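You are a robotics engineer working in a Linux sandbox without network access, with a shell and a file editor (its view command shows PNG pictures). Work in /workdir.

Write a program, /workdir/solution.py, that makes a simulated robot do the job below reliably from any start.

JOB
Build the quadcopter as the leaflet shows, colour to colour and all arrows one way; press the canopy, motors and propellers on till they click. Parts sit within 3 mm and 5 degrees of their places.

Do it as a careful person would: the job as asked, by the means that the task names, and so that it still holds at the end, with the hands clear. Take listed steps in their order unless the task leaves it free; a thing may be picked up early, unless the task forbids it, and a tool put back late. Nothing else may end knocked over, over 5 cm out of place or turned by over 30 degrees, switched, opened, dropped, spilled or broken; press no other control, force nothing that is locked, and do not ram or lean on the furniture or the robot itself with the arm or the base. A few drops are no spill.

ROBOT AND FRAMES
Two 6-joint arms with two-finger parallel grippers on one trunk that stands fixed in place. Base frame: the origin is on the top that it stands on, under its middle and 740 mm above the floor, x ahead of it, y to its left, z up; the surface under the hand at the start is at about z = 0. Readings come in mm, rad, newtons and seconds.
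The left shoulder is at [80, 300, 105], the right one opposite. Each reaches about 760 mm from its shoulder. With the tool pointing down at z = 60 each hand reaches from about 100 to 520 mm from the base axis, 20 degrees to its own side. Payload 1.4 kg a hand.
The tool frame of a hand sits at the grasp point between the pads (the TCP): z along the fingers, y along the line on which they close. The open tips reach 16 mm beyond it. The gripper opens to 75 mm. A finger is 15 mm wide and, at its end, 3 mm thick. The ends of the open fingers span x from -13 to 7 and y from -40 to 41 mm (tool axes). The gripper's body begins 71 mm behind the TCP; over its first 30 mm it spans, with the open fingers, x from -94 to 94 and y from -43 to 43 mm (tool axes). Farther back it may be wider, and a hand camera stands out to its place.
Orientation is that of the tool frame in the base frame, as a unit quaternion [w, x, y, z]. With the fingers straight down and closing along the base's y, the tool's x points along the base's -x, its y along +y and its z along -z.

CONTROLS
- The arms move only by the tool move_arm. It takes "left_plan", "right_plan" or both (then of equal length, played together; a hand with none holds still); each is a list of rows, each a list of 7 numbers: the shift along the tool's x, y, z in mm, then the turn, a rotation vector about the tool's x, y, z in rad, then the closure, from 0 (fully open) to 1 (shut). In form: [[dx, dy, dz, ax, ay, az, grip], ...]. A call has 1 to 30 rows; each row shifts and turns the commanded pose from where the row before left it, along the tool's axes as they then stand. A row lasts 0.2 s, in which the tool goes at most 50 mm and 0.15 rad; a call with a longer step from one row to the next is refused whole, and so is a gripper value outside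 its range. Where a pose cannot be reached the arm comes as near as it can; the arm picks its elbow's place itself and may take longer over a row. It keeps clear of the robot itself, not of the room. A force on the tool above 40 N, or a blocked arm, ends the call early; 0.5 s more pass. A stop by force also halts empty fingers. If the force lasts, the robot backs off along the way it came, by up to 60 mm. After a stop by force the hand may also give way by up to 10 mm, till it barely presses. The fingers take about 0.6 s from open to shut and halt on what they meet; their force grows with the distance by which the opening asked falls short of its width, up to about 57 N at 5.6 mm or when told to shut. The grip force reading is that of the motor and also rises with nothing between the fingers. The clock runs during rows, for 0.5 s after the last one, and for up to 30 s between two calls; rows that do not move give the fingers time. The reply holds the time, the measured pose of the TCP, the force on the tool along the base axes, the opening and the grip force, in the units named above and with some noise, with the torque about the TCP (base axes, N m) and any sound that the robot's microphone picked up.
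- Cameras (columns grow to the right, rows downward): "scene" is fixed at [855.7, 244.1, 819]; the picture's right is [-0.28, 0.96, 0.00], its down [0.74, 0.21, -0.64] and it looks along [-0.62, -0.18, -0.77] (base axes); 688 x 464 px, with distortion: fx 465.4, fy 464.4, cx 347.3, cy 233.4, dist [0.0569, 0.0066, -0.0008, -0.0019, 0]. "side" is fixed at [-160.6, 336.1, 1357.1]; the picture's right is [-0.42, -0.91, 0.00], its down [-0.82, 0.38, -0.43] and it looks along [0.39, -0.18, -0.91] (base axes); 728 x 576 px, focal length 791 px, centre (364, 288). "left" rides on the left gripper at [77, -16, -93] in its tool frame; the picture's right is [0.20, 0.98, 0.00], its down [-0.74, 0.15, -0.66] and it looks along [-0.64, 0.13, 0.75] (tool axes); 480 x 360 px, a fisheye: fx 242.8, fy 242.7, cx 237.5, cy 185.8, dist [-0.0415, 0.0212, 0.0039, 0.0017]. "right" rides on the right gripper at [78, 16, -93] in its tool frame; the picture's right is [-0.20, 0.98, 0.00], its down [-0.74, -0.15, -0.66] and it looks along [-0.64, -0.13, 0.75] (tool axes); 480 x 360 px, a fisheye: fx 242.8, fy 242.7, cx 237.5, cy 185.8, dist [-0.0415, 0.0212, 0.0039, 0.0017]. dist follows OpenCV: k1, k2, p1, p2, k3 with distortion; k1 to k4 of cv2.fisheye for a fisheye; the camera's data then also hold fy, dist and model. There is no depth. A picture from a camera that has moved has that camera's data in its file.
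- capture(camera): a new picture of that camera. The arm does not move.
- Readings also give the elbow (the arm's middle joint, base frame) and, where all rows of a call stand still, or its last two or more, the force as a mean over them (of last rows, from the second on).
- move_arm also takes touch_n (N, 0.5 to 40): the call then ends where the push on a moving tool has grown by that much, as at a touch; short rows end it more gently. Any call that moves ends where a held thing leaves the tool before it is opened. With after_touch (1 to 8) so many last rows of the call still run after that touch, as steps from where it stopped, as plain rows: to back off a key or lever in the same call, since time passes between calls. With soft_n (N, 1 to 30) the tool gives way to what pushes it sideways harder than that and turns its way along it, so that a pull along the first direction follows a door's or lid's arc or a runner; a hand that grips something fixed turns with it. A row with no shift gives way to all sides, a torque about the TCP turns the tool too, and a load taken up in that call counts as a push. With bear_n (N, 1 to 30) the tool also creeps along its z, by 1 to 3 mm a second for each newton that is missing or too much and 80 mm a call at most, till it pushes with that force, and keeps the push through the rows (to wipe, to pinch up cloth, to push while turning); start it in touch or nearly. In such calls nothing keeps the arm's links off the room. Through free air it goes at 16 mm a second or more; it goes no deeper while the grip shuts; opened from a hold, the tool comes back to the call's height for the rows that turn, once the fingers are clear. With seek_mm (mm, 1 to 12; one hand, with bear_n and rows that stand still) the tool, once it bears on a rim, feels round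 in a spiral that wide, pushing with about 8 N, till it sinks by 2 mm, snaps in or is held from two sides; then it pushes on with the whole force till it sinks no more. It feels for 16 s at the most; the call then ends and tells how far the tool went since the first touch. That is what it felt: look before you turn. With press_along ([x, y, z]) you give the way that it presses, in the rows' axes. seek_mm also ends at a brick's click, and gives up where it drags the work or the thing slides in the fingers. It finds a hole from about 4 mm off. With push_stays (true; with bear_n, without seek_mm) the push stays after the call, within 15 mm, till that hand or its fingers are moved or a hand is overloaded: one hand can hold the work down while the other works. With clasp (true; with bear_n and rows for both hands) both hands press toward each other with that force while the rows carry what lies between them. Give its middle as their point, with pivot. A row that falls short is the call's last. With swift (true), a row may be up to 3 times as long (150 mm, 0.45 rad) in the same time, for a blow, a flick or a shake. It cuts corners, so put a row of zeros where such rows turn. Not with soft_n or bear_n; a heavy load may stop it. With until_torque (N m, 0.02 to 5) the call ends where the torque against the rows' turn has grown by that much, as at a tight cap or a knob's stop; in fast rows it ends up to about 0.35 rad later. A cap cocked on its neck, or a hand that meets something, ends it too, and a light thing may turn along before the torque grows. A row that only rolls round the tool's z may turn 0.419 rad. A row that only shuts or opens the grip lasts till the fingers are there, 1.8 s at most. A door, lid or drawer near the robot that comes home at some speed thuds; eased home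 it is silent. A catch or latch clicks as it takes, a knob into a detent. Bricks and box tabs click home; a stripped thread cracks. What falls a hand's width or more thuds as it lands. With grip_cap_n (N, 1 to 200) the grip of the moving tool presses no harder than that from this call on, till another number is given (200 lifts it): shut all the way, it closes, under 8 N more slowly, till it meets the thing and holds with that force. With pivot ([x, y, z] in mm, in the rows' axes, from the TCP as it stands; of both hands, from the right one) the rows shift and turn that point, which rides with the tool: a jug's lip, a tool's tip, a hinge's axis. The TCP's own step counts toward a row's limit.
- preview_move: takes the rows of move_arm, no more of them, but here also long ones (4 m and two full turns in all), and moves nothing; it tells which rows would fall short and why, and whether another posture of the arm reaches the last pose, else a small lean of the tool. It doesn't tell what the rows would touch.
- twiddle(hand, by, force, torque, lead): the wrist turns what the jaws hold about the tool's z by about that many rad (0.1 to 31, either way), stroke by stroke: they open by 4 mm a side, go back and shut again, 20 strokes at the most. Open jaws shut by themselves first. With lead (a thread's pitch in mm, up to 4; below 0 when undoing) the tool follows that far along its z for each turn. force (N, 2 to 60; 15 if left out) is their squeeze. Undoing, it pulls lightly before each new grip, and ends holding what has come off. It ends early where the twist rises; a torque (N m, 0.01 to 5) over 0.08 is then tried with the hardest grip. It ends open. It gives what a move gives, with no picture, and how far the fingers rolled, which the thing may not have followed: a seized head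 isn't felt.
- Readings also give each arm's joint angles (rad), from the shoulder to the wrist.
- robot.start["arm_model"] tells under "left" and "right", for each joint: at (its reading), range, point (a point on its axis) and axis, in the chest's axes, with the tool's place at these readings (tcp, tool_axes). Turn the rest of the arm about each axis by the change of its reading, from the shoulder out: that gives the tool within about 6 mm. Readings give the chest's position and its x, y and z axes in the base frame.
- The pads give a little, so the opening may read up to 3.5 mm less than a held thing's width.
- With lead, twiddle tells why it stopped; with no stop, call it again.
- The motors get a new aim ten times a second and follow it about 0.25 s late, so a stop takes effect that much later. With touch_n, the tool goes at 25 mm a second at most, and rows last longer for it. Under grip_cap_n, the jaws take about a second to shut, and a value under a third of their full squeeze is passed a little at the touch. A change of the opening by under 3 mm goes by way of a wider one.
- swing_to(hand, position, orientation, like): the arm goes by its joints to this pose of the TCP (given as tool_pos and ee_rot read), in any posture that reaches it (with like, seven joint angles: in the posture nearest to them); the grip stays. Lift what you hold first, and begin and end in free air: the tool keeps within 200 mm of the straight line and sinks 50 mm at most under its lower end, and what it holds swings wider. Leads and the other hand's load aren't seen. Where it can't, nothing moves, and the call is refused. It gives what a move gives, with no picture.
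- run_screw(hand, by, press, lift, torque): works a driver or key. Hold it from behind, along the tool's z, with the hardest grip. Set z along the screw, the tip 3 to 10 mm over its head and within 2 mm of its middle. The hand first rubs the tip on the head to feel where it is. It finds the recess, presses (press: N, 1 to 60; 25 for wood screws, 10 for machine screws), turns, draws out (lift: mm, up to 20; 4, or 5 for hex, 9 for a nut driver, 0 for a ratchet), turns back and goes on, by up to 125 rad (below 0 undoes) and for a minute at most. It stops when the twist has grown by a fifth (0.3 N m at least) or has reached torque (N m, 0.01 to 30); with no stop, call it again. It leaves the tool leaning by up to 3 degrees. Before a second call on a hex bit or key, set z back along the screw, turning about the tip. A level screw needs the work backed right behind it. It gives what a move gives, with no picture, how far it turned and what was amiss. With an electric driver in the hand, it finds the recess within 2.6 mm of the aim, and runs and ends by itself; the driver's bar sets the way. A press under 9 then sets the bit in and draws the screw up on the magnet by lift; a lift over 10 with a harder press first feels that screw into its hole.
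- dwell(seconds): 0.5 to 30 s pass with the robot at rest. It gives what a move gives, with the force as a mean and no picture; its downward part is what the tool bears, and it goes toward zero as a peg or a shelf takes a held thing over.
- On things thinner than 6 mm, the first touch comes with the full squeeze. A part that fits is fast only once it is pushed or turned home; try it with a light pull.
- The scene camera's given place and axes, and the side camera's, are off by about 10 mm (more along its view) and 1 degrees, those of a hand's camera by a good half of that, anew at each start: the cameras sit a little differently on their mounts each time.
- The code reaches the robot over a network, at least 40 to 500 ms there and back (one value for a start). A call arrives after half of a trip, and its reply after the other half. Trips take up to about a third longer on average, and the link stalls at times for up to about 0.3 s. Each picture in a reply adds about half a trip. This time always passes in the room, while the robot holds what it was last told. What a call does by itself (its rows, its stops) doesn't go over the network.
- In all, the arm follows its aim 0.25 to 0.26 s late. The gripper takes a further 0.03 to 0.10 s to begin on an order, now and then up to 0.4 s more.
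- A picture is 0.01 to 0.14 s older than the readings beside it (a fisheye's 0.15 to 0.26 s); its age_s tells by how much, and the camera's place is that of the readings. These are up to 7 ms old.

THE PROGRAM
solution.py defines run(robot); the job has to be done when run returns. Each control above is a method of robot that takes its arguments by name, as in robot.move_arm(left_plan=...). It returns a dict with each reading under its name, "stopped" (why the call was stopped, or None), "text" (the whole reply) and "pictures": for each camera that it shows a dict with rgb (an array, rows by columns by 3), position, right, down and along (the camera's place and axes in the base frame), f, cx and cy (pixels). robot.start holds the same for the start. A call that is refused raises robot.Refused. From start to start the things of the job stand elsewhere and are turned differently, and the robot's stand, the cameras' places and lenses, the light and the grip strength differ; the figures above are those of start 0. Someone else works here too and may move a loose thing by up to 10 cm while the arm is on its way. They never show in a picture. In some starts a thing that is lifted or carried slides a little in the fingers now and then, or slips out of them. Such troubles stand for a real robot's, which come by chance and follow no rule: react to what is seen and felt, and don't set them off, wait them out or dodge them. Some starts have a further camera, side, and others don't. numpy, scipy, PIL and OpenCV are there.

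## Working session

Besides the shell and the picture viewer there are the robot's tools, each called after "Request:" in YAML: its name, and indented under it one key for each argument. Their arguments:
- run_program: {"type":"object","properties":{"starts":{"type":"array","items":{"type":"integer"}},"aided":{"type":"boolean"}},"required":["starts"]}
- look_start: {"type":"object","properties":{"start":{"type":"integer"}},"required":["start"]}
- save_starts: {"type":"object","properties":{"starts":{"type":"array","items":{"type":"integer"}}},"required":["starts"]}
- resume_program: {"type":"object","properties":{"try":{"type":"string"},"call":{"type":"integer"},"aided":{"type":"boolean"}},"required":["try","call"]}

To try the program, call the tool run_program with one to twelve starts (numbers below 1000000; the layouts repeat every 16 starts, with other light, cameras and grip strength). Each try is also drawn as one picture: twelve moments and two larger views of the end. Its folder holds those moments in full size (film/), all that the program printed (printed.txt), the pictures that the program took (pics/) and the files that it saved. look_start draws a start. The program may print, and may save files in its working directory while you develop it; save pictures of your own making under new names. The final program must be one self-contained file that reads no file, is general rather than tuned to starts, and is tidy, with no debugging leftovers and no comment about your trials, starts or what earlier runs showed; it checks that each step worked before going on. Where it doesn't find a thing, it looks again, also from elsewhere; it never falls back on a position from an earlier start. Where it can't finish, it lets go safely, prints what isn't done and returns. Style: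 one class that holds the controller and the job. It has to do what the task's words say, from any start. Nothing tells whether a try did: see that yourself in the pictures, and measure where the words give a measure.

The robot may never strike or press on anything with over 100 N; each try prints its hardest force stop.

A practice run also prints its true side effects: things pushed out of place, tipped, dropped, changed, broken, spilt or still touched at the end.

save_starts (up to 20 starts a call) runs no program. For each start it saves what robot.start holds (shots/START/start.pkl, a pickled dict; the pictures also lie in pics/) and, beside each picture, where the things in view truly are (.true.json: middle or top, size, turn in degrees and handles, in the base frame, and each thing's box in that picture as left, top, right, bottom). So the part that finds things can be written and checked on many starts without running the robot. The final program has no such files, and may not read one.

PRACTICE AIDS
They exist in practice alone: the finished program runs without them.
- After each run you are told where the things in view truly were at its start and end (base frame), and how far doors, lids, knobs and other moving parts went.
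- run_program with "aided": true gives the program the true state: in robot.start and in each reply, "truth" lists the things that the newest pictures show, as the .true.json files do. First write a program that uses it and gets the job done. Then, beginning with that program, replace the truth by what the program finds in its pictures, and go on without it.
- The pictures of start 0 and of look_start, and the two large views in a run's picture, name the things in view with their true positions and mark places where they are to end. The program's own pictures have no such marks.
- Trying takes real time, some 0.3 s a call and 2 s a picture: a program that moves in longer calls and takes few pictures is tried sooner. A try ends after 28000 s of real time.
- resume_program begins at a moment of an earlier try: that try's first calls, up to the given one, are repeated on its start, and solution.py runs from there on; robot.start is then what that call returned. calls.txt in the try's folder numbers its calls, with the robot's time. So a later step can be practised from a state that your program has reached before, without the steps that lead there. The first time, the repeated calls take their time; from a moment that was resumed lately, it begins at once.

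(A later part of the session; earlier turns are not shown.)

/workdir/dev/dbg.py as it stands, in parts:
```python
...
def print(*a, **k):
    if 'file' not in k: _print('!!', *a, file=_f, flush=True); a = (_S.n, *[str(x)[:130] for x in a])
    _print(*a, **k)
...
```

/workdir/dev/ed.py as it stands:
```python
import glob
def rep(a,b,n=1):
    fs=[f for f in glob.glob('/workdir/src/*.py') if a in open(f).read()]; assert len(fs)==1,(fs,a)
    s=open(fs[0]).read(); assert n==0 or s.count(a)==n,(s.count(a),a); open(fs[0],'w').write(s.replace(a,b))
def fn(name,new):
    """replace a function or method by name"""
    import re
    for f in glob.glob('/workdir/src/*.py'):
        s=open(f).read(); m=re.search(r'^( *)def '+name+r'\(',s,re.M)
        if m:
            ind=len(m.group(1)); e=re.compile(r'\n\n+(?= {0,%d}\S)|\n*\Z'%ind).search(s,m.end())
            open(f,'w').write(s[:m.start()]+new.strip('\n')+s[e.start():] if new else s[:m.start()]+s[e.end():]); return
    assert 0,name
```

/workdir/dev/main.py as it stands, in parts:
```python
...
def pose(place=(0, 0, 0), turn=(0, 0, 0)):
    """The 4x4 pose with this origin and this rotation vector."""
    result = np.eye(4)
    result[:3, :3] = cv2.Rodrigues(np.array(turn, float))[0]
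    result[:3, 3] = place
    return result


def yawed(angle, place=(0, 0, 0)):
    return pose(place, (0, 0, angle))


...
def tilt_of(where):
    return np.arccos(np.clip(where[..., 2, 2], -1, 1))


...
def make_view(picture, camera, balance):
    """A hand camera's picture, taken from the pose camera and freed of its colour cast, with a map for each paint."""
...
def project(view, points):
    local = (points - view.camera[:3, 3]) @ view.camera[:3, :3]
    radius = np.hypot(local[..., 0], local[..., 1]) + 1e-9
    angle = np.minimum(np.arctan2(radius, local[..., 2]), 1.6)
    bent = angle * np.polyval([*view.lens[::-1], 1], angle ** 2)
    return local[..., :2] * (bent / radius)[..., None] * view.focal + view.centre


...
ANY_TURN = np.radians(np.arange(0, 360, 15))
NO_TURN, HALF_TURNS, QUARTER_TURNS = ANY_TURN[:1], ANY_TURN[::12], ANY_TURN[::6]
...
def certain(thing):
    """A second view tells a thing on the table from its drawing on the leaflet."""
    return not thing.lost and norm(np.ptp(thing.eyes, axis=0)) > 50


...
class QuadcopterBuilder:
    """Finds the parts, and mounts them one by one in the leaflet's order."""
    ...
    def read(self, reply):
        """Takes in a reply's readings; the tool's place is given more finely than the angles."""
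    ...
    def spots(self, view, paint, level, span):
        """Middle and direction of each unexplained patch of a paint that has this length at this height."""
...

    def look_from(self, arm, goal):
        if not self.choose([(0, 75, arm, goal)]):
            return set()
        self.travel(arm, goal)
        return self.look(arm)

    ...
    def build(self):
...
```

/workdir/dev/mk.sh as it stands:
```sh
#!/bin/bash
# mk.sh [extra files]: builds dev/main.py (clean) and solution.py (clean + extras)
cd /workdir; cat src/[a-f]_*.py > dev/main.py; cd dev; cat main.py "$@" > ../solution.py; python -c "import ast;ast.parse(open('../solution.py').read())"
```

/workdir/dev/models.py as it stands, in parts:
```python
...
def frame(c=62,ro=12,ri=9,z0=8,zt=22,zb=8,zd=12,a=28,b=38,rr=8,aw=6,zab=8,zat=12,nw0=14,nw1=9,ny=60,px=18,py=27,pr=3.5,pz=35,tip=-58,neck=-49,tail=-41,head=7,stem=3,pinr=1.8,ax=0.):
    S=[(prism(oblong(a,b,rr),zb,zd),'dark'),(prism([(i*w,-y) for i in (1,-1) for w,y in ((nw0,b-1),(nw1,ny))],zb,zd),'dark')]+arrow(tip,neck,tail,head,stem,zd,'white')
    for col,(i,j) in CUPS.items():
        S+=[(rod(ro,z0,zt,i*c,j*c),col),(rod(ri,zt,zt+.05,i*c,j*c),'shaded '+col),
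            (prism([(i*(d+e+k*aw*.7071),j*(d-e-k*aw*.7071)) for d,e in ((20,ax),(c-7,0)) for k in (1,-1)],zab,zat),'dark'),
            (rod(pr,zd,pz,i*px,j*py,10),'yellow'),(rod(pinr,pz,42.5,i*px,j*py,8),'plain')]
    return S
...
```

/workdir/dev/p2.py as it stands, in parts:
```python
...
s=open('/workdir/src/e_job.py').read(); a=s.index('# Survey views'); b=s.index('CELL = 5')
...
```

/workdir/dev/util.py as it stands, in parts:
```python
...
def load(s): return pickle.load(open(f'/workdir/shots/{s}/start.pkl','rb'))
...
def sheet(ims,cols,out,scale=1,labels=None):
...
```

Request:
run_program:
  starts: [120,86,118,40,122,123,124,125,126,127,131,136]
  aided: true

```text
start 120: the program ran to its end; ended at 910 s after 525 calls; force stops 0; side effects: none; picture: runs/034_start120/film.png
truly, at the start (base frame, mm): quadcopter frame middle [352.0, -13.0, 22.0], turned -88.0 degrees; flight battery middle [327.0, 202.0, 13.0], turned 31.0 degrees; flight board middle [182.0, 171.0, 7.0], turned -1.0 degrees; canopy middle [390.0, -255.0, 26.0], turned -90.0 degrees; red motor middle [161.0, -41.0, 15.0], turned 11.0 degrees; green motor middle [464.0, -32.0, 15.0], turned 88.0 degrees; yellow motor middle [239.0, 201.0, 19.0], turned -169.0 degrees; blue motor middle [173.0, -273.0, 15.0], turned -128.0 degrees; red propeller middle [496.0, 303.0, 8.0], turned -97.0 degrees; green propeller middle [474.0, -273.0, 8.0], turned -105.0 degrees; yellow propeller middle [166.0, 40.0, 8.0], turned 52.0 degrees; blue propeller middle [158.0, -87.0, 8.0], turned 177.0 degrees; second quadcopter tray middle [330.0, -255.0, 6.0], turned -90.0 degrees; first quadcopter tray middle [319.0, 196.0, 6.0], turned -89.0 degrees; purple plug middle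 [536.0, 401.0, 7.0], turned 90.0 degrees; purple plug middle [536.0, 459.0, 7.0], turned 90.0 degrees
truly, at the end (base frame, mm): quadcopter frame middle [349.0, -11.0, 22.0], turned -87.0 degrees; flight battery middle [348.0, -11.0, 25.0], turned 93.0 degrees; flight board middle [348.0, -11.0, 43.0], turned -87.0 degrees; canopy middle [349.0, -11.0, 38.0], turned -87.0 degrees; red motor middle [284.0, 48.0, 31.0], turned 39.0 degrees; green motor middle [289.0, -76.0, 31.0], turned 63.0 degrees; yellow motor middle [408.0, 53.0, 31.0], turned 119.0 degrees; blue motor middle [413.0, -71.0, 31.0], turned -110.0 degrees; red propeller middle [284.0, 48.0, 47.0], turned 138.0 degrees; green propeller middle [289.0, -76.0, 47.0], turned -133.0 degrees; yellow propeller middle [408.0, 53.0, 47.0], turned 62.0 degrees; blue propeller middle [413.0, -71.0, 47.0], turned -72.0 degrees; second quadcopter tray middle [330.0, -255.0, 6.0], turned -90.0 degrees; first quadcopter tray middle [319.0, 196.0, 6.0], turned -89.0 degrees; purple plug middle [536.0, 401.0, 7.0], turned 90.0 degrees; purple plug middle [536.0, 459.0, 7.0], turned 90.0 degrees
85 battery: the battery is not where it was last seen
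525 The quadcopter is built.

start 86: the program ran to its end; ended at 1560 s after 921 calls; force stops 0; side effects: none; picture: runs/034_start86/film.png
truly, at the start (base frame, mm): quadcopter frame middle [398.0, 134.0, 22.0], turned 177.0 degrees; flight battery middle [362.0, 260.0, 9.0], turned 158.0 degrees; flight board middle [368.0, 484.0, 17.0], turned 117.0 degrees; canopy middle [390.0, -55.0, 26.0], turned -90.0 degrees; red motor middle [271.0, 109.0, 15.0], turned 138.0 degrees; green motor middle [375.0, 20.0, 19.0], turned 35.0 degrees; yellow motor middle [207.0, 382.0, 15.0], turned -167.0 degrees; blue motor middle [197.0, 126.0, 15.0], turned 128.0 degrees; red propeller middle [471.0, 444.0, 8.0], turned -40.0 degrees; green propeller middle [137.0, -101.0, 8.0], turned 157.0 degrees; yellow propeller middle [84.0, 428.0, 8.0], turned 123.0 degrees; blue propeller middle [452.0, 10.0, 9.0], turned 8.0 degrees; first quadcopter tray middle [330.0, 395.0, 6.0], turned -90.0 degrees; quadcopter leaflet middle [636.0, 235.0, 133.0], turned -85.0 degrees; second quadcopter tray middle [330.0, -55.0, 6.0], turned -90.0 degrees; purple plug middle [536.0, 601.0, 7.0], turned 90.0 degrees
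truly, at the end (base frame, mm): quadcopter frame middle [396.0, 133.0, 22.0], turned 177.0 degrees; flight battery middle [395.0, 133.0, 25.0], turned -3.0 degrees; flight board middle [396.0, 133.0, 43.0], turned 177.0 degrees; canopy middle [396.0, 133.0, 38.0], turned 177.0 degrees; red motor middle [461.0, 191.0, 31.0], turned 100.0 degrees; green motor middle [338.0, 199.0, 31.0], turned 95.0 degrees; yellow motor middle [454.0, 68.0, 31.0], turned 100.0 degrees; blue motor middle [330.0, 75.0, 31.0], turned 144.0 degrees; red propeller middle [461.0, 191.0, 47.0], turned -79.0 degrees; green propeller middle [338.0, 199.0, 47.0], turned 161.0 degrees; yellow propeller middle [454.0, 68.0, 47.0], turned -78.0 degrees; blue propeller middle [451.0, 16.0, 10.0], turned -22.0 degrees; first quadcopter tray middle [330.0, 395.0, 6.0], turned -90.0 degrees; second quadcopter tray middle [330.0, -55.0, 6.0], turned -90.0 degrees; quadcopter leaflet middle [636.0, 235.0, 133.0], turned -85.0 degrees; purple plug middle [536.0, 601.0, 7.0], turned 90.0 degrees
544 yellow propeller: stopped in row 7 (left hand): the held thing left the tool; the commanded pose is now the measured one
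599 yellow propeller: the yellow propeller is not where it was last seen
621 put down yellow propeller
921 Not mounted: blue propeller

start 118: the program ran to its end; ended at 1137 s after 628 calls; force stops 0; side effects: none; picture: runs/034_start118/film.png
truly, at the start (base frame, mm): quadcopter frame middle [398.0, 134.0, 22.0], turned 177.0 degrees; flight battery middle [362.0, 260.0, 9.0], turned 158.0 degrees; flight board middle [368.0, 484.0, 17.0], turned 117.0 degrees; canopy middle [390.0, -55.0, 26.0], turned -90.0 degrees; red motor middle [271.0, 109.0, 15.0], turned 138.0 degrees; green motor middle [375.0, 20.0, 19.0], turned 35.0 degrees; yellow motor middle [207.0, 382.0, 15.0], turned -167.0 degrees; blue motor middle [197.0, 126.0, 15.0], turned 128.0 degrees; red propeller middle [471.0, 444.0, 8.0], turned -40.0 degrees; green propeller middle [137.0, -101.0, 8.0], turned 157.0 degrees; yellow propeller middle [84.0, 428.0, 8.0], turned 123.0 degrees; blue propeller middle [452.0, 10.0, 9.0], turned 8.0 degrees; first quadcopter tray middle [330.0, 395.0, 6.0], turned -90.0 degrees; quadcopter leaflet middle [636.0, 235.0, 133.0], turned -85.0 degrees; second quadcopter tray middle [330.0, -55.0, 6.0], turned -90.0 degrees; purple plug middle [536.0, 601.0, 7.0], turned 90.0 degrees
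truly, at the end (base frame, mm): quadcopter frame middle [397.0, 132.0, 22.0], turned 177.0 degrees; flight board middle [397.0, 132.0, 43.0], turned 177.0 degrees; canopy middle [397.0, 132.0, 38.0], turned 177.0 degrees; red motor middle [463.0, 190.0, 31.0], turned 92.0 degrees; green motor middle [339.0, 197.0, 31.0], turned 93.0 degrees; yellow motor middle [455.0, 66.0, 31.0], turned 97.0 degrees; blue motor middle [331.0, 73.0, 31.0], turned 137.0 degrees; red propeller middle [463.0, 190.0, 47.0], turned -78.0 degrees; green propeller middle [339.0, 197.0, 47.0], turned 161.0 degrees; yellow propeller middle [455.0, 66.0, 47.0], turned -137.0 degrees; blue propeller middle [331.0, 73.0, 47.0], turned 57.0 degrees; first quadcopter tray middle [330.0, 395.0, 6.0], turned -90.0 degrees; second quadcopter tray middle [330.0, -55.0, 6.0], turned -90.0 degrees; quadcopter leaflet middle [636.0, 235.0, 133.0], turned -85.0 degrees; purple plug middle [536.0, 601.0, 7.0], turned 90.0 degrees
323 attempt 1 red propeller
628 The quadcopter is built.

start 40: the program ran to its end; ended at 849 s after 478 calls; force stops 0; side effects: none; picture: runs/034_start40/film.png
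truly, at the start (base frame, mm): quadcopter frame middle [352.0, -13.0, 22.0], turned -88.0 degrees; flight battery middle [327.0, 202.0, 13.0], turned 31.0 degrees; flight board middle [182.0, 171.0, 7.0], turned -1.0 degrees; canopy middle [390.0, -255.0, 26.0], turned -90.0 degrees; red motor middle [161.0, -41.0, 15.0], turned 11.0 degrees; green motor middle [464.0, -32.0, 15.0], turned 88.0 degrees; yellow motor middle [239.0, 201.0, 19.0], turned -169.0 degrees; blue motor middle [173.0, -273.0, 15.0], turned -128.0 degrees; red propeller middle [496.0, 303.0, 8.0], turned -97.0 degrees; green propeller middle [474.0, -273.0, 8.0], turned -105.0 degrees; yellow propeller middle [166.0, 40.0, 8.0], turned 52.0 degrees; blue propeller middle [158.0, -87.0, 8.0], turned 177.0 degrees; second quadcopter tray middle [330.0, -255.0, 6.0], turned -90.0 degrees; first quadcopter tray middle [319.0, 196.0, 6.0], turned -89.0 degrees; purple plug middle [536.0, 401.0, 7.0], turned 90.0 degrees; purple plug middle [536.0, 459.0, 7.0], turned 90.0 degrees
truly, at the end (base frame, mm): quadcopter frame middle [350.0, -12.0, 22.0], turned -87.0 degrees; flight battery middle [350.0, -12.0, 25.0], turned 93.0 degrees; flight board middle [350.0, -12.0, 43.0], turned -87.0 degrees; canopy middle [350.0, -12.0, 38.0], turned -87.0 degrees; red motor middle [285.0, 47.0, 31.0], turned 33.0 degrees; green motor middle [291.0, -77.0, 31.0], turned 65.0 degrees; yellow motor middle [409.0, 54.0, 31.0], turned 134.0 degrees; blue motor middle [415.0, -70.0, 31.0], turned 18.0 degrees; red propeller middle [285.0, 47.0, 47.0], turned 138.0 degrees; green propeller middle [291.0, -77.0, 47.0], turned -132.0 degrees; yellow propeller middle [409.0, 54.0, 47.0], turned 63.0 degrees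; blue propeller middle [415.0, -70.0, 47.0], turned -72.0 degrees; second quadcopter tray middle [330.0, -255.0, 6.0], turned -90.0 degrees; first quadcopter tray middle [319.0, 196.0, 6.0], turned -89.0 degrees; purple plug middle [536.0, 401.0, 7.0], turned 90.0 degrees; purple plug middle [536.0, 459.0, 7.0], turned 90.0 degrees
478 The quadcopter is built.

start 122: the program ran to its end; ended at 995 s after 538 calls; force stops 0; side effects: none; picture: runs/034_start122/film.png
truly, at the start (base frame, mm): quadcopter frame middle [235.0, -24.0, 22.0], turned 91.0 degrees; flight battery middle [457.0, 305.0, 9.0], turned 5.0 degrees; flight board middle [424.0, -2.0, 7.0], turned -15.0 degrees; canopy middle [390.0, -255.0, 26.0], turned -90.0 degrees; red motor middle [144.0, 148.0, 15.0], turned 103.0 degrees; green motor middle [268.0, -231.0, 19.0], turned 31.0 degrees; yellow motor middle [256.0, 341.0, 15.0], turned -113.0 degrees; blue motor middle [398.0, -149.0, 15.0], turned 133.0 degrees; red propeller middle [292.0, 270.0, 12.0], turned 107.0 degrees; green propeller middle [402.0, -85.0, 8.0], turned -143.0 degrees; yellow propeller middle [357.0, 278.0, 12.0], turned -1.0 degrees; blue propeller middle [374.0, -334.0, 12.0], turned 28.0 degrees; second quadcopter tray middle [330.0, -255.0, 6.0], turned -90.0 degrees; first quadcopter tray middle [330.0, 195.0, 6.0], turned -90.0 degrees; purple plug middle [536.0, 401.0, 7.0], turned 90.0 degrees; purple plug middle [536.0, 459.0, 7.0], turned 90.0 degrees
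truly, at the end (base frame, mm): quadcopter frame middle [233.0, -24.0, 22.0], turned 92.0 degrees; flight battery middle [233.0, -24.0, 25.0], turned 92.0 degrees; flight board middle [233.0, -24.0, 43.0], turned 92.0 degrees; canopy middle [233.0, -24.0, 38.0], turned 93.0 degrees; red motor middle [297.0, -84.0, 31.0], turned 128.0 degrees; green motor middle [294.0, 40.0, 31.0], turned 73.0 degrees; yellow motor middle [173.0, -88.0, 31.0], turned 157.0 degrees; blue motor middle [170.0, 36.0, 31.0], turned 130.0 degrees; red propeller middle [297.0, -84.0, 47.0], turned 121.0 degrees; green propeller middle [294.0, 40.0, 47.0], turned -118.0 degrees; yellow propeller middle [173.0, -88.0, 47.0], turned -105.0 degrees; blue propeller middle [170.0, 36.0, 47.0], turned 77.0 degrees; second quadcopter tray middle [330.0, -255.0, 6.0], turned -90.0 degrees; first quadcopter tray middle [329.0, 194.0, 6.0], turned -90.0 degrees; purple plug middle [536.0, 401.0, 7.0], turned 90.0 degrees; purple plug middle [536.0, 459.0, 7.0], turned 90.0 degrees
304 blue motor: the blue motor is not where it was last seen
538 The quadcopter is built.

start 123: the program ran to its end; ended at 1043 s after 557 calls; force stops 0; side effects: none; picture: runs/034_start123/film.png
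truly, at the start (base frame, mm): quadcopter frame middle [222.0, 92.0, 22.0], turned 88.0 degrees; flight battery middle [73.0, 92.0, 9.0], turned -146.0 degrees; flight board middle [386.0, 434.0, 17.0], turned 160.0 degrees; canopy middle [364.0, 62.0, 22.0], turned 40.0 degrees; red motor middle [166.0, 245.0, 19.0], turned -132.0 degrees; green motor middle [80.0, 36.0, 15.0], turned 85.0 degrees; yellow motor middle [266.0, 386.0, 19.0], turned -40.0 degrees; blue motor middle [257.0, -48.0, 15.0], turned 163.0 degrees; red propeller middle [141.0, 375.0, 7.0], turned 97.0 degrees; green propeller middle [185.0, -173.0, 12.0], turned 172.0 degrees; yellow propeller middle [372.0, 340.0, 12.0], turned 20.0 degrees; blue propeller middle [369.0, -141.0, 12.0], turned 153.0 degrees; first quadcopter tray middle [269.0, 318.0, 6.0], turned -96.0 degrees; second quadcopter tray middle [280.0, -155.0, 6.0], turned -90.0 degrees; purple plug middle [486.0, 501.0, 7.0], turned 90.0 degrees; purple plug middle [486.0, 559.0, 7.0], turned 90.0 degrees
truly, at the end (base frame, mm): quadcopter frame middle [221.0, 93.0, 22.0], turned 87.0 degrees; flight battery middle [221.0, 93.0, 25.0], turned -93.0 degrees; flight board middle [221.0, 93.0, 43.0], turned 87.0 degrees; canopy middle [221.0, 93.0, 38.0], turned 87.0 degrees; red motor middle [280.0, 28.0, 31.0], turned 105.0 degrees; green motor middle [286.0, 151.0, 31.0], turned 55.0 degrees; yellow motor middle [156.0, 34.0, 31.0], turned -90.0 degrees; blue motor middle [163.0, 158.0, 31.0], turned -157.0 degrees; red propeller middle [280.0, 28.0, 47.0], turned -153.0 degrees; green propeller middle [286.0, 151.0, 47.0], turned -18.0 degrees; yellow propeller middle [156.0, 34.0, 47.0], turned -62.0 degrees; blue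 propeller middle [163.0, 158.0, 47.0], turned -108.0 degrees; first quadcopter tray middle [269.0, 318.0, 6.0], turned -96.0 degrees; second quadcopter tray middle [283.0, -156.0, 6.0], turned -90.0 degrees; purple plug middle [486.0, 501.0, 7.0], turned 90.0 degrees; purple plug middle [486.0, 559.0, 7.0], turned 90.0 degrees
329 put down red propeller
357 put down red propeller
557 The quadcopter is built.

start 124: the program ran to its end; ended at 1153 s after 536 calls; force stops 0; side effects: none; picture: runs/034_start124/film.png
truly, at the start (base frame, mm): quadcopter frame middle [344.0, 50.0, 22.0], turned 77.0 degrees; flight battery middle [187.0, 57.0, 9.0], turned 166.0 degrees; flight board middle [442.0, 388.0, 18.0], turned 90.0 degrees; canopy middle [386.0, -189.0, 26.0], turned 171.0 degrees; red motor middle [472.0, 81.0, 15.0], turned -21.0 degrees; green motor middle [249.0, -312.0, 15.0], turned 119.0 degrees; yellow motor middle [421.0, 180.0, 15.0], turned -131.0 degrees; blue motor middle [474.0, -35.0, 15.0], turned 110.0 degrees; red propeller middle [307.0, 223.0, 12.0], turned -45.0 degrees; green propeller middle [158.0, -150.0, 8.0], turned -79.0 degrees; yellow propeller middle [211.0, 248.0, 8.0], turned -78.0 degrees; blue propeller middle [274.0, -196.0, 12.0], turned -153.0 degrees; first quadcopter tray middle [340.0, 311.0, 6.0], turned -86.0 degrees; second quadcopter tray middle [330.0, -155.0, 6.0], turned -90.0 degrees; purple plug middle [536.0, 501.0, 7.0], turned 90.0 degrees; purple plug middle [536.0, 559.0, 7.0], turned 90.0 degrees
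truly, at the end (base frame, mm): quadcopter frame middle [343.0, 47.0, 22.0], turned 77.0 degrees; flight battery middle [343.0, 48.0, 25.0], turned -103.0 degrees; flight board middle [343.0, 47.0, 43.0], turned 77.0 degrees; canopy middle [343.0, 47.0, 38.0], turned 77.0 degrees; red motor middle [390.0, -27.0, 31.0], turned -26.0 degrees; green motor middle [417.0, 94.0, 31.0], turned -171.0 degrees; yellow motor middle [269.0, 0.0, 31.0], turned -114.0 degrees; blue motor middle [296.0, 121.0, 31.0], turned 132.0 degrees; red propeller middle [390.0, -27.0, 47.0], turned -71.0 degrees; green propeller middle [417.0, 94.0, 47.0], turned -73.0 degrees; yellow propeller middle [269.0, 0.0, 47.0], turned -58.0 degrees; blue propeller middle [296.0, 121.0, 47.0], turned -103.0 degrees; first quadcopter tray middle [340.0, 310.0, 6.0], turned -86.0 degrees; second quadcopter tray middle [331.0, -158.0, 6.0], turned -89.0 degrees; purple plug middle [536.0, 501.0, 7.0], turned 90.0 degrees; purple plug middle [536.0, 559.0, 7.0], turned 90.0 degrees
307 attempt 1 blue motor
359 attempt 1 red propeller
369 attempt 2 red propeller
377 attempt 3 red propeller
536 The quadcopter is built.

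start 125: the program ran to its end; ended at 957 s after 565 calls; force stops 0; side effects: none; picture: runs/034_start125/film.png
truly, at the start (base frame, mm): quadcopter frame middle [354.0, -24.0, 22.0], turned -94.0 degrees; flight battery middle [169.0, 285.0, 9.0], turned 95.0 degrees; flight board middle [339.0, 120.0, 17.0], turned -2.0 degrees; canopy middle [400.0, -224.0, 26.0], turned -7.0 degrees; red motor middle [210.0, 189.0, 15.0], turned -151.0 degrees; green motor middle [402.0, -132.0, 15.0], turned 96.0 degrees; yellow motor middle [311.0, 382.0, 15.0], turned -79.0 degrees; blue motor middle [243.0, -211.0, 19.0], turned 8.0 degrees; red propeller middle [148.0, 7.0, 8.0], turned 47.0 degrees; green propeller middle [209.0, -128.0, 8.0], turned -79.0 degrees; yellow propeller middle [519.0, 247.0, 8.0], turned -18.0 degrees; blue propeller middle [121.0, -116.0, 8.0], turned 71.0 degrees; second quadcopter tray middle [330.0, -255.0, 6.0], turned -90.0 degrees; first quadcopter tray middle [330.0, 195.0, 6.0], turned -90.0 degrees; purple plug middle [536.0, 401.0, 7.0], turned 90.0 degrees; quadcopter leaflet middle [574.0, -150.0, 133.0], turned -87.0 degrees
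truly, at the end (base frame, mm): quadcopter frame middle [350.0, -25.0, 22.0], turned -93.0 degrees; flight battery middle [351.0, -25.0, 25.0], turned -93.0 degrees; flight board middle [350.0, -24.0, 43.0], turned -92.0 degrees; canopy middle [350.0, -25.0, 38.0], turned -93.0 degrees; red motor middle [291.0, 40.0, 31.0], turned 179.0 degrees; green motor middle [285.0, -84.0, 31.0], turned 73.0 degrees; yellow motor middle [415.0, 34.0, 31.0], turned 155.0 degrees; blue motor middle [409.0, -90.0, 31.0], turned 68.0 degrees; red propeller middle [291.0, 40.0, 47.0], turned 42.0 degrees; green propeller middle [285.0, -84.0, 47.0], turned -122.0 degrees; yellow propeller middle [415.0, 34.0, 47.0], turned -78.0 degrees; blue propeller middle [409.0, -90.0, 47.0], turned 87.0 degrees; second quadcopter tray middle [330.0, -255.0, 6.0], turned -90.0 degrees; first quadcopter tray middle [330.0, 195.0, 6.0], turned -90.0 degrees; purple plug middle [536.0, 401.0, 7.0], turned 90.0 degrees; purple plug middle [536.0, 459.0, 7.0], turned 90.0 degrees
89 put down battery
283 yellow motor: the yellow motor is not where it was last seen
298 yellow motor: the yellow motor is not where it was last seen
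565 The quadcopter is built.

start 126: the program ran to its end; ended at 877 s after 527 calls; force stops 0; side effects: none; picture: runs/034_start126/film.png
truly, at the start (base frame, mm): quadcopter frame middle [328.0, -48.0, 22.0], turned -178.0 degrees; flight battery middle [340.0, 67.0, 9.0], turned -176.0 degrees; flight board middle [140.0, 179.0, 7.0], turned -60.0 degrees; canopy middle [409.0, -273.0, 26.0], turned -180.0 degrees; red motor middle [339.0, 121.0, 19.0], turned -130.0 degrees; green motor middle [222.0, -48.0, 15.0], turned -67.0 degrees; yellow motor middle [454.0, 207.0, 15.0], turned -58.0 degrees; blue motor middle [461.0, -52.0, 15.0], turned 170.0 degrees; red propeller middle [174.0, 37.0, 8.0], turned -85.0 degrees; green propeller middle [183.0, -129.0, 8.0], turned -111.0 degrees; yellow propeller middle [337.0, 192.0, 12.0], turned 135.0 degrees; blue propeller middle [341.0, -170.0, 12.0], turned -23.0 degrees; second quadcopter tray middle [330.0, -255.0, 6.0], turned -90.0 degrees; first quadcopter tray middle [294.0, 208.0, 6.0], turned -96.0 degrees; purple plug middle [536.0, 401.0, 7.0], turned 90.0 degrees; purple plug middle [536.0, 459.0, 7.0], turned 90.0 degrees
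truly, at the end (base frame, mm): quadcopter frame middle [329.0, -50.0, 22.0], turned -179.0 degrees; flight battery middle [329.0, -50.0, 25.0], turned -179.0 degrees; flight board middle [329.0, -50.0, 43.0], turned -179.0 degrees; canopy middle [329.0, -50.0, 38.0], turned 180.0 degrees; red motor middle [390.0, 14.0, 31.0], turned 148.0 degrees; green motor middle [266.0, 11.0, 31.0], turned -59.0 degrees; yellow motor middle [392.0, -110.0, 31.0], turned -111.0 degrees; blue motor middle [268.0, -113.0, 31.0], turned 148.0 degrees; red propeller middle [390.0, 14.0, 47.0], turned -74.0 degrees; green propeller middle [266.0, 11.0, 47.0], turned -119.0 degrees; yellow propeller middle [392.0, -110.0, 47.0], turned 121.0 degrees; blue propeller middle [268.0, -113.0, 47.0], turned 46.0 degrees; second quadcopter tray middle [330.0, -255.0, 6.0], turned -90.0 degrees; first quadcopter tray middle [294.0, 208.0, 6.0], turned -96.0 degrees; purple plug middle [536.0, 401.0, 7.0], turned 90.0 degrees; purple plug middle [536.0, 459.0, 7.0], turned 90.0 degrees
290 attempt 1 yellow motor
527 The quadcopter is built.

start 127: the program ran to its end; ended at 1034 s after 570 calls; force stops 0; side effects: none; picture: runs/034_start127/film.png
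truly, at the start (base frame, mm): quadcopter frame middle [354.0, -97.0, 22.0], turned 105.0 degrees; flight battery middle [248.0, 155.0, 13.0], turned 155.0 degrees; flight board middle [355.0, 84.0, 17.0], turned -102.0 degrees; canopy middle [285.0, -265.0, 26.0], turned -112.0 degrees; red motor middle [438.0, 122.0, 15.0], turned -30.0 degrees; green motor middle [206.0, -285.0, 19.0], turned -87.0 degrees; yellow motor middle [181.0, 220.0, 19.0], turned -24.0 degrees; blue motor middle [483.0, -344.0, 15.0], turned 88.0 degrees; red propeller middle [84.0, 112.0, 8.0], turned 162.0 degrees; green propeller middle [133.0, -50.0, 8.0], turned 137.0 degrees; yellow propeller middle [523.0, 191.0, 8.0], turned -180.0 degrees; blue propeller middle [108.0, -152.0, 8.0], turned 29.0 degrees; purple plug middle [486.0, 351.0, 7.0], turned 90.0 degrees; second quadcopter tray middle [280.0, -305.0, 6.0], turned -90.0 degrees; purple plug middle [486.0, 409.0, 7.0], turned 90.0 degrees; yellow plug middle [488.0, 467.0, 7.0], turned 90.0 degrees
truly, at the end (base frame, mm): quadcopter frame middle [352.0, -97.0, 22.0], turned 105.0 degrees; flight battery middle [353.0, -97.0, 25.0], turned 105.0 degrees; flight board middle [352.0, -98.0, 43.0], turned 105.0 degrees; canopy middle [352.0, -97.0, 38.0], turned 105.0 degrees; red motor middle [428.0, -141.0, 31.0], turned -45.0 degrees; green motor middle [396.0, -22.0, 31.0], turned 80.0 degrees; yellow motor middle [308.0, -173.0, 31.0], turned -71.0 degrees; blue motor middle [276.0, -53.0, 31.0], turned 98.0 degrees; red propeller middle [428.0, -141.0, 47.0], turned 75.0 degrees; green propeller middle [396.0, -22.0, 47.0], turned 75.0 degrees; yellow propeller middle [308.0, -173.0, 47.0], turned 120.0 degrees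; blue propeller middle [276.0, -53.0, 47.0], turned 45.0 degrees; second quadcopter tray middle [280.0, -305.0, 6.0], turned -90.0 degrees; first quadcopter tray middle [263.0, 147.0, 6.0], turned -86.0 degrees; purple plug middle [486.0, 351.0, 7.0], turned 90.0 degrees; purple plug middle [486.0, 409.0, 7.0], turned 90.0 degrees
195 put down canopy
570 The quadcopter is built.

start 131: the program ran to its end; ended at 963 s after 526 calls; force stops 0; side effects: none; picture: runs/034_start131/film.png
truly, at the start (base frame, mm): quadcopter frame middle [313.0, 42.0, 22.0], turned -85.0 degrees; flight battery middle [164.0, 175.0, 9.0], turned 77.0 degrees; flight board middle [377.0, 314.0, 18.0], turned -180.0 degrees; canopy middle [325.0, -130.0, 26.0], turned 175.0 degrees; red motor middle [289.0, 163.0, 15.0], turned 100.0 degrees; green motor middle [176.0, 117.0, 15.0], turned 135.0 degrees; yellow motor middle [186.0, -8.0, 15.0], turned 69.0 degrees; blue motor middle [14.0, -169.0, 15.0], turned -175.0 degrees; red propeller middle [117.0, 67.0, 8.0], turned 153.0 degrees; green propeller middle [243.0, -293.0, 8.0], turned -21.0 degrees; yellow propeller middle [221.0, 399.0, 9.0], turned 66.0 degrees; blue propeller middle [180.0, -75.0, 12.0], turned -172.0 degrees; first quadcopter tray middle [280.0, 295.0, 6.0], turned -90.0 degrees; quadcopter leaflet middle [538.0, 137.0, 133.0], turned -85.0 degrees; second quadcopter tray middle [280.0, -155.0, 6.0], turned -90.0 degrees; purple plug middle [486.0, 501.0, 7.0], turned 90.0 degrees
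truly, at the end (base frame, mm): quadcopter frame middle [310.0, 42.0, 22.0], turned -85.0 degrees; flight battery middle [310.0, 42.0, 25.0], turned 95.0 degrees; flight board middle [310.0, 42.0, 43.0], turned -85.0 degrees; canopy middle [310.0, 42.0, 38.0], turned -85.0 degrees; red motor middle [243.0, 99.0, 31.0], turned 73.0 degrees; green motor middle [253.0, -25.0, 31.0], turned 140.0 degrees; yellow motor middle [367.0, 109.0, 31.0], turned 75.0 degrees; blue motor middle [377.0, -15.0, 31.0], turned -138.0 degrees; red propeller middle [243.0, 99.0, 47.0], turned 125.0 degrees; green propeller middle [253.0, -25.0, 47.0], turned 65.0 degrees; yellow propeller middle [367.0, 109.0, 47.0], turned -39.0 degrees; blue propeller middle [377.0, -15.0, 47.0], turned -55.0 degrees; first quadcopter tray middle [280.0, 295.0, 6.0], turned -90.0 degrees; second quadcopter tray middle [280.0, -155.0, 6.0], turned -90.0 degrees; purple plug middle [486.0, 501.0, 7.0], turned 90.0 degrees; quadcopter leaflet middle [538.0, 137.0, 133.0], turned -85.0 degrees
102 attempt 1 battery
117 attempt 2 battery
125 attempt 3 battery
526 The quadcopter is built.

start 136: the program ran to its end; ended at 1058 s after 502 calls; force stops 0; side effects: none; picture: runs/034_start136/film.png
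truly, at the start (base frame, mm): quadcopter frame middle [352.0, -13.0, 22.0], turned -88.0 degrees; flight battery middle [327.0, 202.0, 13.0], turned 31.0 degrees; flight board middle [182.0, 171.0, 7.0], turned -1.0 degrees; canopy middle [390.0, -255.0, 26.0], turned -90.0 degrees; red motor middle [161.0, -41.0, 15.0], turned 11.0 degrees; green motor middle [464.0, -32.0, 15.0], turned 88.0 degrees; yellow motor middle [239.0, 201.0, 19.0], turned -169.0 degrees; blue motor middle [173.0, -273.0, 15.0], turned -128.0 degrees; red propeller middle [496.0, 303.0, 8.0], turned -97.0 degrees; green propeller middle [474.0, -273.0, 8.0], turned -105.0 degrees; yellow propeller middle [166.0, 40.0, 8.0], turned 52.0 degrees; blue propeller middle [158.0, -87.0, 8.0], turned 177.0 degrees; second quadcopter tray middle [330.0, -255.0, 6.0], turned -90.0 degrees; first quadcopter tray middle [319.0, 196.0, 6.0], turned -89.0 degrees; purple plug middle [536.0, 401.0, 7.0], turned 90.0 degrees; purple plug middle [536.0, 459.0, 7.0], turned 90.0 degrees
truly, at the end (base frame, mm): quadcopter frame middle [354.0, -13.0, 22.0], turned -88.0 degrees; flight battery middle [354.0, -13.0, 25.0], turned 92.0 degrees; flight board middle [354.0, -13.0, 43.0], turned -88.0 degrees; canopy middle [354.0, -13.0, 38.0], turned -88.0 degrees; red motor middle [289.0, 46.0, 31.0], turned 43.0 degrees; green motor middle [294.0, -78.0, 31.0], turned 63.0 degrees; yellow motor middle [413.0, 51.0, 31.0], turned 116.0 degrees; blue motor middle [418.0, -73.0, 31.0], turned 19.0 degrees; red propeller middle [289.0, 46.0, 47.0], turned 138.0 degrees; green propeller middle [294.0, -78.0, 47.0], turned -133.0 degrees; yellow propeller middle [413.0, 51.0, 47.0], turned 107.0 degrees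; blue propeller middle [418.0, -73.0, 47.0], turned -72.0 degrees; second quadcopter tray middle [330.0, -255.0, 6.0], turned -90.0 degrees; first quadcopter tray middle [319.0, 196.0, 6.0], turned -89.0 degrees; purple plug middle [536.0, 401.0, 7.0], turned 90.0 degrees; purple plug middle [536.0, 459.0, 7.0], turned 90.0 degrees
502 The quadcopter is built.
```

```bash
cd /workdir/dev; export OMP_NUM_THREADS=1; ./mk.sh; ./lg 034_start86 535 640 | grep "PICK\|!!\|LOOK\|544 " | sed 's/look_from//' | cut -c1-110; grep LOOK ../runs/034_start86/dbg.txt | awk '$1>655' | grep bpr | sed 's/ .*\(bpr[?0-9L]*\).*/:\1/' | tr '\n' ' '; python - <<'E'
from util import *
import pickle
from main import *
start,log=pickle.load(open('../runs/034_start86/log.pkl','rb'))
ims=[];N=[];last=None
for n,(k,kw,r) in enumerate(log,1):
    if k=='capture':
        t=[t for t in r['truth'] if t['name']=='blue propeller']
        if t and (t[0]['centre'],t[0].get('tilt'))!=last: last=(t[0]['centre'],t[0].get('tilt')); print(n,last,t[0]['foot_top_z'])
        p=r['pictures'][kw['camera']]; v=make_view(p,kw['cam'],1); px=project(v,np.array([451,16,10.])).astype(int); d=int(norm(v.camera[:3,3]-[451,16,10]))
        if n>655 and t and 40<px[0]<440 and 40<px[1]<290 and d<400:
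            ims.append((d,cv2.resize(p['rgb'][px[1]-40:px[1]+40,px[0]-40:px[0]+40,::-1],None,fx=3,fy=3),f'{n} {d}'))
ims=sorted(ims,key=lambda x:x[0])[:10]
sheet([i[1] for i in ims],5,'../v/a.png',1,[i[2] for i in ims])
E
```

```text
538 l pick>confirm LOOK ypr96
540 l pick>confirm LOOK ypr95
544 l pick>rise [83.9 437.9 62.3] w 0.0 F [0 0 2] stopped in row 7 (left hand): the held thing left the tool; 
!! yellow propeller: stopped in row 7 (left hand): the held thing left the tool; the commanded pose is now the
548 l recover LOOK ypr65
553 l find> LOOK fr76 ypr68
== PICK yellow propeller left [158.6 363.7 -0.9] tilt 12.1 lean 10 10 q [-0.2 -0.4 2.6 1. 1.6 -0.9]
558 l pick>confirm LOOK ypr56
560 l pick>confirm LOOK ypr76
564 l pick LOOK ypr91
569 l confirm LOOK fr68 ypr91 bpr80
573 l enter>confirm LOOK fr59 ypr?31 bpr71
584 l inspect LOOK fr67 ypr60 bpr71
590 r find> LOOK ypr88 bpr?61L
== PICK yellow propeller left [489.4 -9.3 7. ] tilt 89.5 lean 72 72 q [0.7 0.9 1. 1. 1.8 -1. ]
597 l pick>confirm LOOK fr79 ypr74 bpr79
599 l pick>confirm LOOK fr79 ypr?32L bpr78
!! yellow propeller: the yellow propeller is not where it was last seen
602 l recover LOOK fr77 ypr70 bpr77
== PICK yellow propeller right [490.7 -9.1 6.7] tilt 89.1 lean 73 73 q [0.7 0.8 1.1 0.8 1.6 -0.8]
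609 r pick>confirm LOOK fr64 ypr62 bpr86
611 r pick>confirm LOOK fr60 ypr71 bpr72
621 r pick LOOK fr68 ypr89 bpr?34L
!! put down yellow propeller
631 r put_down LOOK ypr89
== PICK yellow propeller left [158.3 -51.4 1.3] tilt 0.3 lean 10 10 q [1.3 0.4 1.7 0.9 1.5 -0.8]
638 l pick>confirm LOOK ypr98
640 l pick>confirm LOOK ypr86
660:bpr?54L 665:bpr?46L 669:bpr?40L 680:bpr?23L 684:bpr?28L 688:bpr?46L 695:bpr?38L 699:bpr?31L 703:bpr?34L 709:bpr?37L 717:bpr?40L 723:bpr?37L 731:bpr?39L 737:bpr?37L 741:bpr?51L 745:bpr56 751:bpr?25 755:bpr?33L 759:bpr?36L 779:bpr?35L 793:bpr?39L 805:bpr?62L 837:bpr?49L 899:bpr?37L 907:bpr?6L 6 ([452.0, 10.0, 9.0], 9) [-4.0, 23.0]
584 ([450.0, 9.0, 10.0], 13) [-7.0, 26.0]
621 ([451.0, 16.0, 10.0], 46) [-10.0, 31.0]
```

View /workdir/v/a.png

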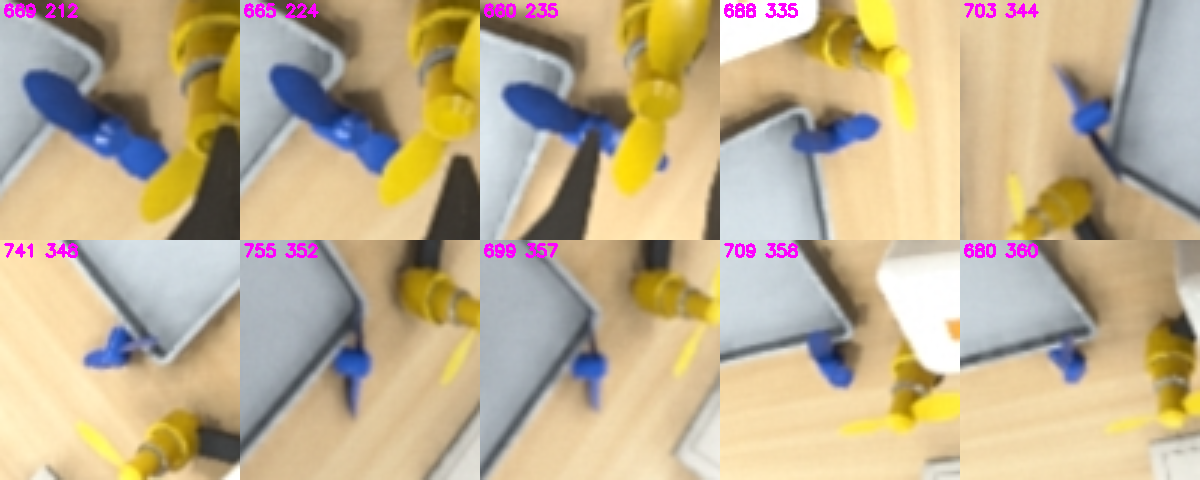

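```bash
cd /workdir/dev; export OMP_NUM_THREADS=1; ./lg 034_start86 561 585 | grep -v "line_up\|settle" | cut -c1-120; cp main.py main034.py; cat > rp3.py <<'E'
# replay up to a call, storing the builder before each look in a range
import sys,pickle,importlib
M=importlib.import_module(sys.argv[1]); run=sys.argv[2]; lo,hi=int(sys.argv[3]),int(sys.argv[4])
class End(BaseException): pass
class R:
    Refused=OSError
    def __init__(s): s.start,s.log=pickle.load(open(f'../runs/{run}/log.pkl','rb')); s.n=0
    def __getattr__(s,k):
        def call(**kw):
            if s.n>=min(hi,len(s.log)) or s.log[s.n][0]!=k: print('end',s.n); raise End
            s.n+=1; return s.log[s.n-1][2]
        return call
out={}
class B(M.QuadcopterBuilder):
    def look(s,arm):
        if s.robot.n+1>=lo: out[s.robot.n+1]=pickle.dumps(({k:v for k,v in vars(s).items() if k!='robot'},arm,s.robot.log[s.robot.n][2]))
        return super().look(arm)
try: B(R()).build()
except End: pass
pickle.dump(out,open(f'/tmp/st_{run}.pkl','wb'))
E
(python rp3.py main034 034_start86 530 925 > /dev/null 2>&1 &); python - <<'E'
from util import *
import pickle
from main import *
start,log=pickle.load(open('../runs/034_start86/log.pkl','rb')); ims=[];N=[]
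for n in (540,548,558,560,564,573):
    k,kw,r=log[n-1]; t=[t for t in r['truth'] if t['name']=='yellow propeller'][0]; print(n,t['centre'],t.get('tilt'),end='; ')
    p=r['pictures'][kw['camera']]; px=project(make_view(p,kw['cam'],1),np.array(t['centre'],float)).astype(int)
    ims.append(cv2.resize(np.pad(p['rgb'],((70,70),(40,40),(0,0)))[px[1]:px[1]+140,px[0]:px[0]+80,::-1],None,fx=3,fy=3)); N.append(n)
sheet(ims,6,'../v/a.png',1,N)
E
```

```text
562 l pick>close_on>set_fingers [156.3 366. 21.8] w 11.9 F [2 1 2] 
563 l pick>rise [156.5 367.4 99.6] w 11.9 F [-1 -2 -2] 
564 l pick LOOK ypr91
 local [1.1 -0.2 26.1] [-0.9 -0.3 -13.2]
567 l travel [448.8 66.5 106.5] w 11.9 F [-7 4 -2] rel [0.4 -0.8 42.6] tilt 0.6 yaw -59.8
569 l confirm LOOK fr68 ypr91 bpr80
 local [1.1 -0.3 25.8] [-1.1 -0.6 -13. ]
 TRUE [0.6 1.9] [83.0, 101.0] tilt 178 yaw -61.0
572 l enter>set_fingers [448.8 65.3 74.1] w 12.5 F [4 -2 0] rel [0.6 0.2 10.5] tilt 0.3 yaw -60.0
573 l enter>confirm LOOK fr59 ypr?31 bpr71
 local [1.1 -0.3 25.8] [-1.1 -0.6 -13. ]
 TRUE [0.6 0.9] [52.0, 69.0] tilt 179 yaw -60.0
578 l enter [450. 65.4 68.5] w 12.5 F [0 0 1] rel [-0.3 -0.1 4.9] tilt 1.0 yaw -60.0
579 l enter>lower [450. 64.8 67.3] w 12.5 F [3 -2 3] rel [-0.3 0.5 3.7] tilt 1.0 yaw -60.1
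580 l press [450.6 64.8 67.6] w 12.5 F [1 -1 1] rel [-0.9 0.5 4. ] tilt 0.8 yaw -60.0
581 l let_go>set_fingers [450.6 64.8 67.6] w 24.5 F [1 -1 0] 
582 l let_go>draw_off [449.9 67.1 92.1] w 24.5 F [-5 3 -1] 
583 l let_go>draw_off>rise [449.7 66.6 95.9] w 24.5 F [-7 4 -3] 
584 l inspect LOOK fr67 ypr60 bpr71
585 l find>look_from>choose>take_turn>park>travel [249.4 331.4 130.3] w 24.5 F [4 1 2] 
540 [84.0, 428.0, 8.0] 0; 548 [162.0, 368.0, 8.0] 180; 558 [162.0, 368.0, 8.0] 180; 560 [162.0, 368.0, 8.0] 180; 564 [162.0, 368.0, 85.0] 177; 573 [454.0, 67.0, 60.0] 179; 
```

View /workdir/v/a.png

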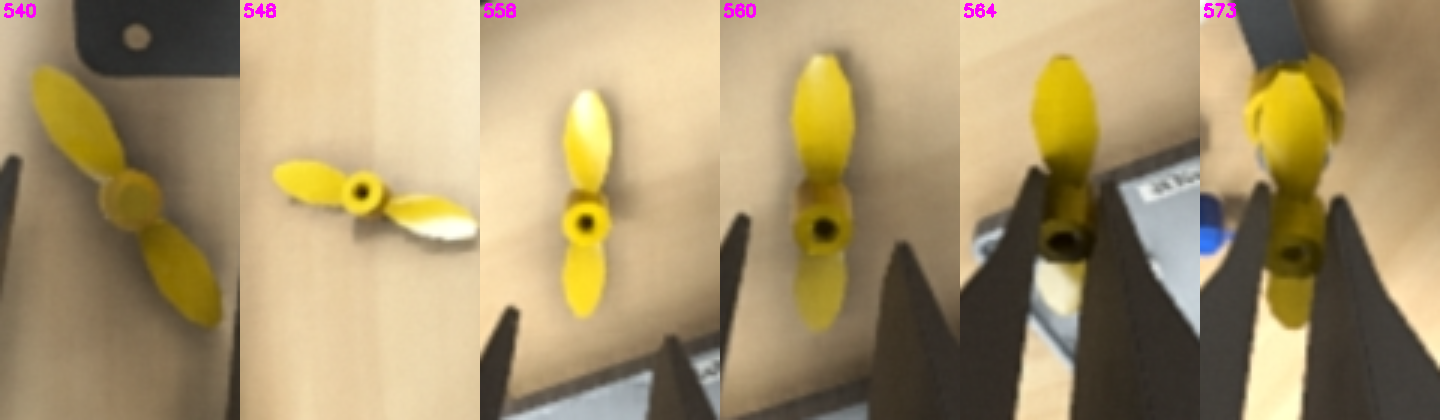

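```bash
cd /workdir/dev; export OMP_NUM_THREADS=1; python - <<'E'
from ed import *
fn('part_guesses','''
    def part_guesses(self, view, part):
        """Poses of a part that would explain a patch, each with its doubts in height and tilt and a handicap."""
        for middle, angle in self.spots(view, part.paint, part.level + 2, part.span):
            for turn in part.facings:
                yield yawed(angle + turn, (*middle, 2)), 2.5 + 20 * part.rock, part.rock + .08 * part.handled, 0
        missing, falls = part.lost and not self.unseen_views, []
        if part.kind == "motor" and missing:
            falls = [(turn, 90, .05, .04 if part.handled else .12) for turn in ANY_TURN[::3]]
        elif part.kind == "propeller":
            falls = [(turn, 90, .05, .04) for turn in HALF_TURNS]
            if missing or part.handled:
                falls += [(0, 180, .05, .04), *product(HALF_TURNS, (45, 135), [.2], [.1])]
        for middle, angle in self.spots(view, part.paint, part.radius + 2, part.span):
            for turn, roll, rock, handicap in falls:
                rolled = pose((0, 0, part.radius), (np.radians(roll), 0, 0)) @ pose((0, 0, -part.level))
                yield yawed(angle + turn, (*middle, 2)) @ rolled, 2.5, rock, handicap
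        if part.handled:
            for middle, angle in self.spots(view, part.paint, part.level + part.seat, part.span):
                if norm(middle - self.frame.pose[:2, 3]) < 100:
                    for turn in part.facings:
                        yield yawed(angle + turn, (*middle, part.seat + 3)), 8, .15, .04
''')
E
./mk.sh; cat e10.py; while pgrep -f rp3.py >/dev/null; do sleep 5; done; cat > q14.py <<'E'
# re-runs the looks of a logged run with the present code, from a stored state on
import sys,pickle
from main import *
np.set_printoptions(precision=0,suppress=True,linewidth=200)
run,name,lo,hi=sys.argv[1],sys.argv[2],int(sys.argv[3]),int(sys.argv[4])
S=pickle.load(open(f'/tmp/st_{run}.pkl','rb')); start,log=pickle.load(open(f'../runs/{run}/log.pkl','rb'))
d,arm,r=pickle.loads(S[lo]); b=QuadcopterBuilder.__new__(QuadcopterBuilder); vars(b).update(d); b.robot=Record(); p=[p for p in b.parts if p.name==name][0]
for n in range(lo,hi+1):
    k,kw,r=log[n-1]
    if 'left_joint angles' in r and k!='capture': b.read(r)
    if k=='capture':
        arm=b.arms[kw['camera']=='right']; arm.aim=arm.angles+arm.bias+kw['pull']; b.robot.capture=lambda camera:r; seen=b.look(arm)
        print(n,name in seen,'L'*p.lost,'C'*bool(certain(p)),p.pose[:3,3],round(tilt_of(p.pose)*57.3),round(p.merit,2),end=' | ')
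print()
E
python q14.py 034_start86 "yellow propeller" 548 560;python q14.py 034_start86 "yellow propeller" 584 611; python q14.py 034_start86 "blue propeller" 669 760
```

```text
class _B3(_B):
    """practice: lets each part fall once, to try the recovery"""
    def pick(s, part):
        super().pick(part)
        arm = part.holder; s.done = getattr(s, 'done', set())
        if part.name not in s.done and tilt_of(part.local) > 2.4:
            s.done.add(part.name); rng = np.random.default_rng(_S.n)
            s.travel(arm, s.station(arm, rng.uniform(5, 20), rng.uniform(200, 260), 100, rng.uniform(0, 25), rng.uniform(-90, 90)))
            arm.load = None; s.set_fingers(arm, arm.opening + 6); s.set_fingers(arm, 0); arm.load = part
            raise RuntimeError('LET FALL')
_B = _B3
548 True   [159. 363.   1.] 14 0.65 | 553 True  C [159. 364.  -1.] 12 0.68 | 558 True  C [159. 364.  -1.] 11 0.68 | 560 True   [159. 364.  19.] 179 0.88 | 
584 True   [490.  -8.   8.] 89 0.6 | 590 True  C [489.  -9.   7.] 89 0.89 | 597 True  C [491.  -9.   7.] 89 0.89 | 599 False L  [491.  -9.   7.] 89 0.89 | 602 True  C [491.  -9.   7.] 89 0.89 | 609 True  C [491.  -9.   7.] 89 0.89 | 611 True  C [491.  -9.   7.] 89 0.89 | 
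669 True   [444.   3.   1.] 45 0.96 | 680 True  C [445.   5.   2.] 45 0.96 | 684 True  C [444.   5.   2.] 45 0.96 | 688 True  C [444.   5.   2.] 45 0.97 | 695 True  C [443.   6.   4.] 46 0.97 | 699 True  C [443.   6.   4.] 46 0.97 | 703 False  C [443.   6.   4.] 46 0.97 | 709 True  C [443.   6.   4.] 46 0.97 | 713 False  C [443.   6.   4.] 46 0.97 | 717 True  C [443.   6.   4.] 46 0.97 | 723 True  C [443.   6.   4.] 46 0.97 | 727 False  C [443.   6.   4.] 46 0.97 | 731 True  C [443.   6.   4.] 46 0.97 | 737 True  C [443.   6.   4.] 46 0.97 | 741 True  C [443.   6.   4.] 46 0.97 | 745 True  C [442.   6.   4.] 46 0.97 | 751 True  C [442.   6.   4.] 46 0.97 | 755 True  C [442.   6.   5.] 46 0.97 | 759 False  C [442.   6.   5.] 46 0.97 | 
```

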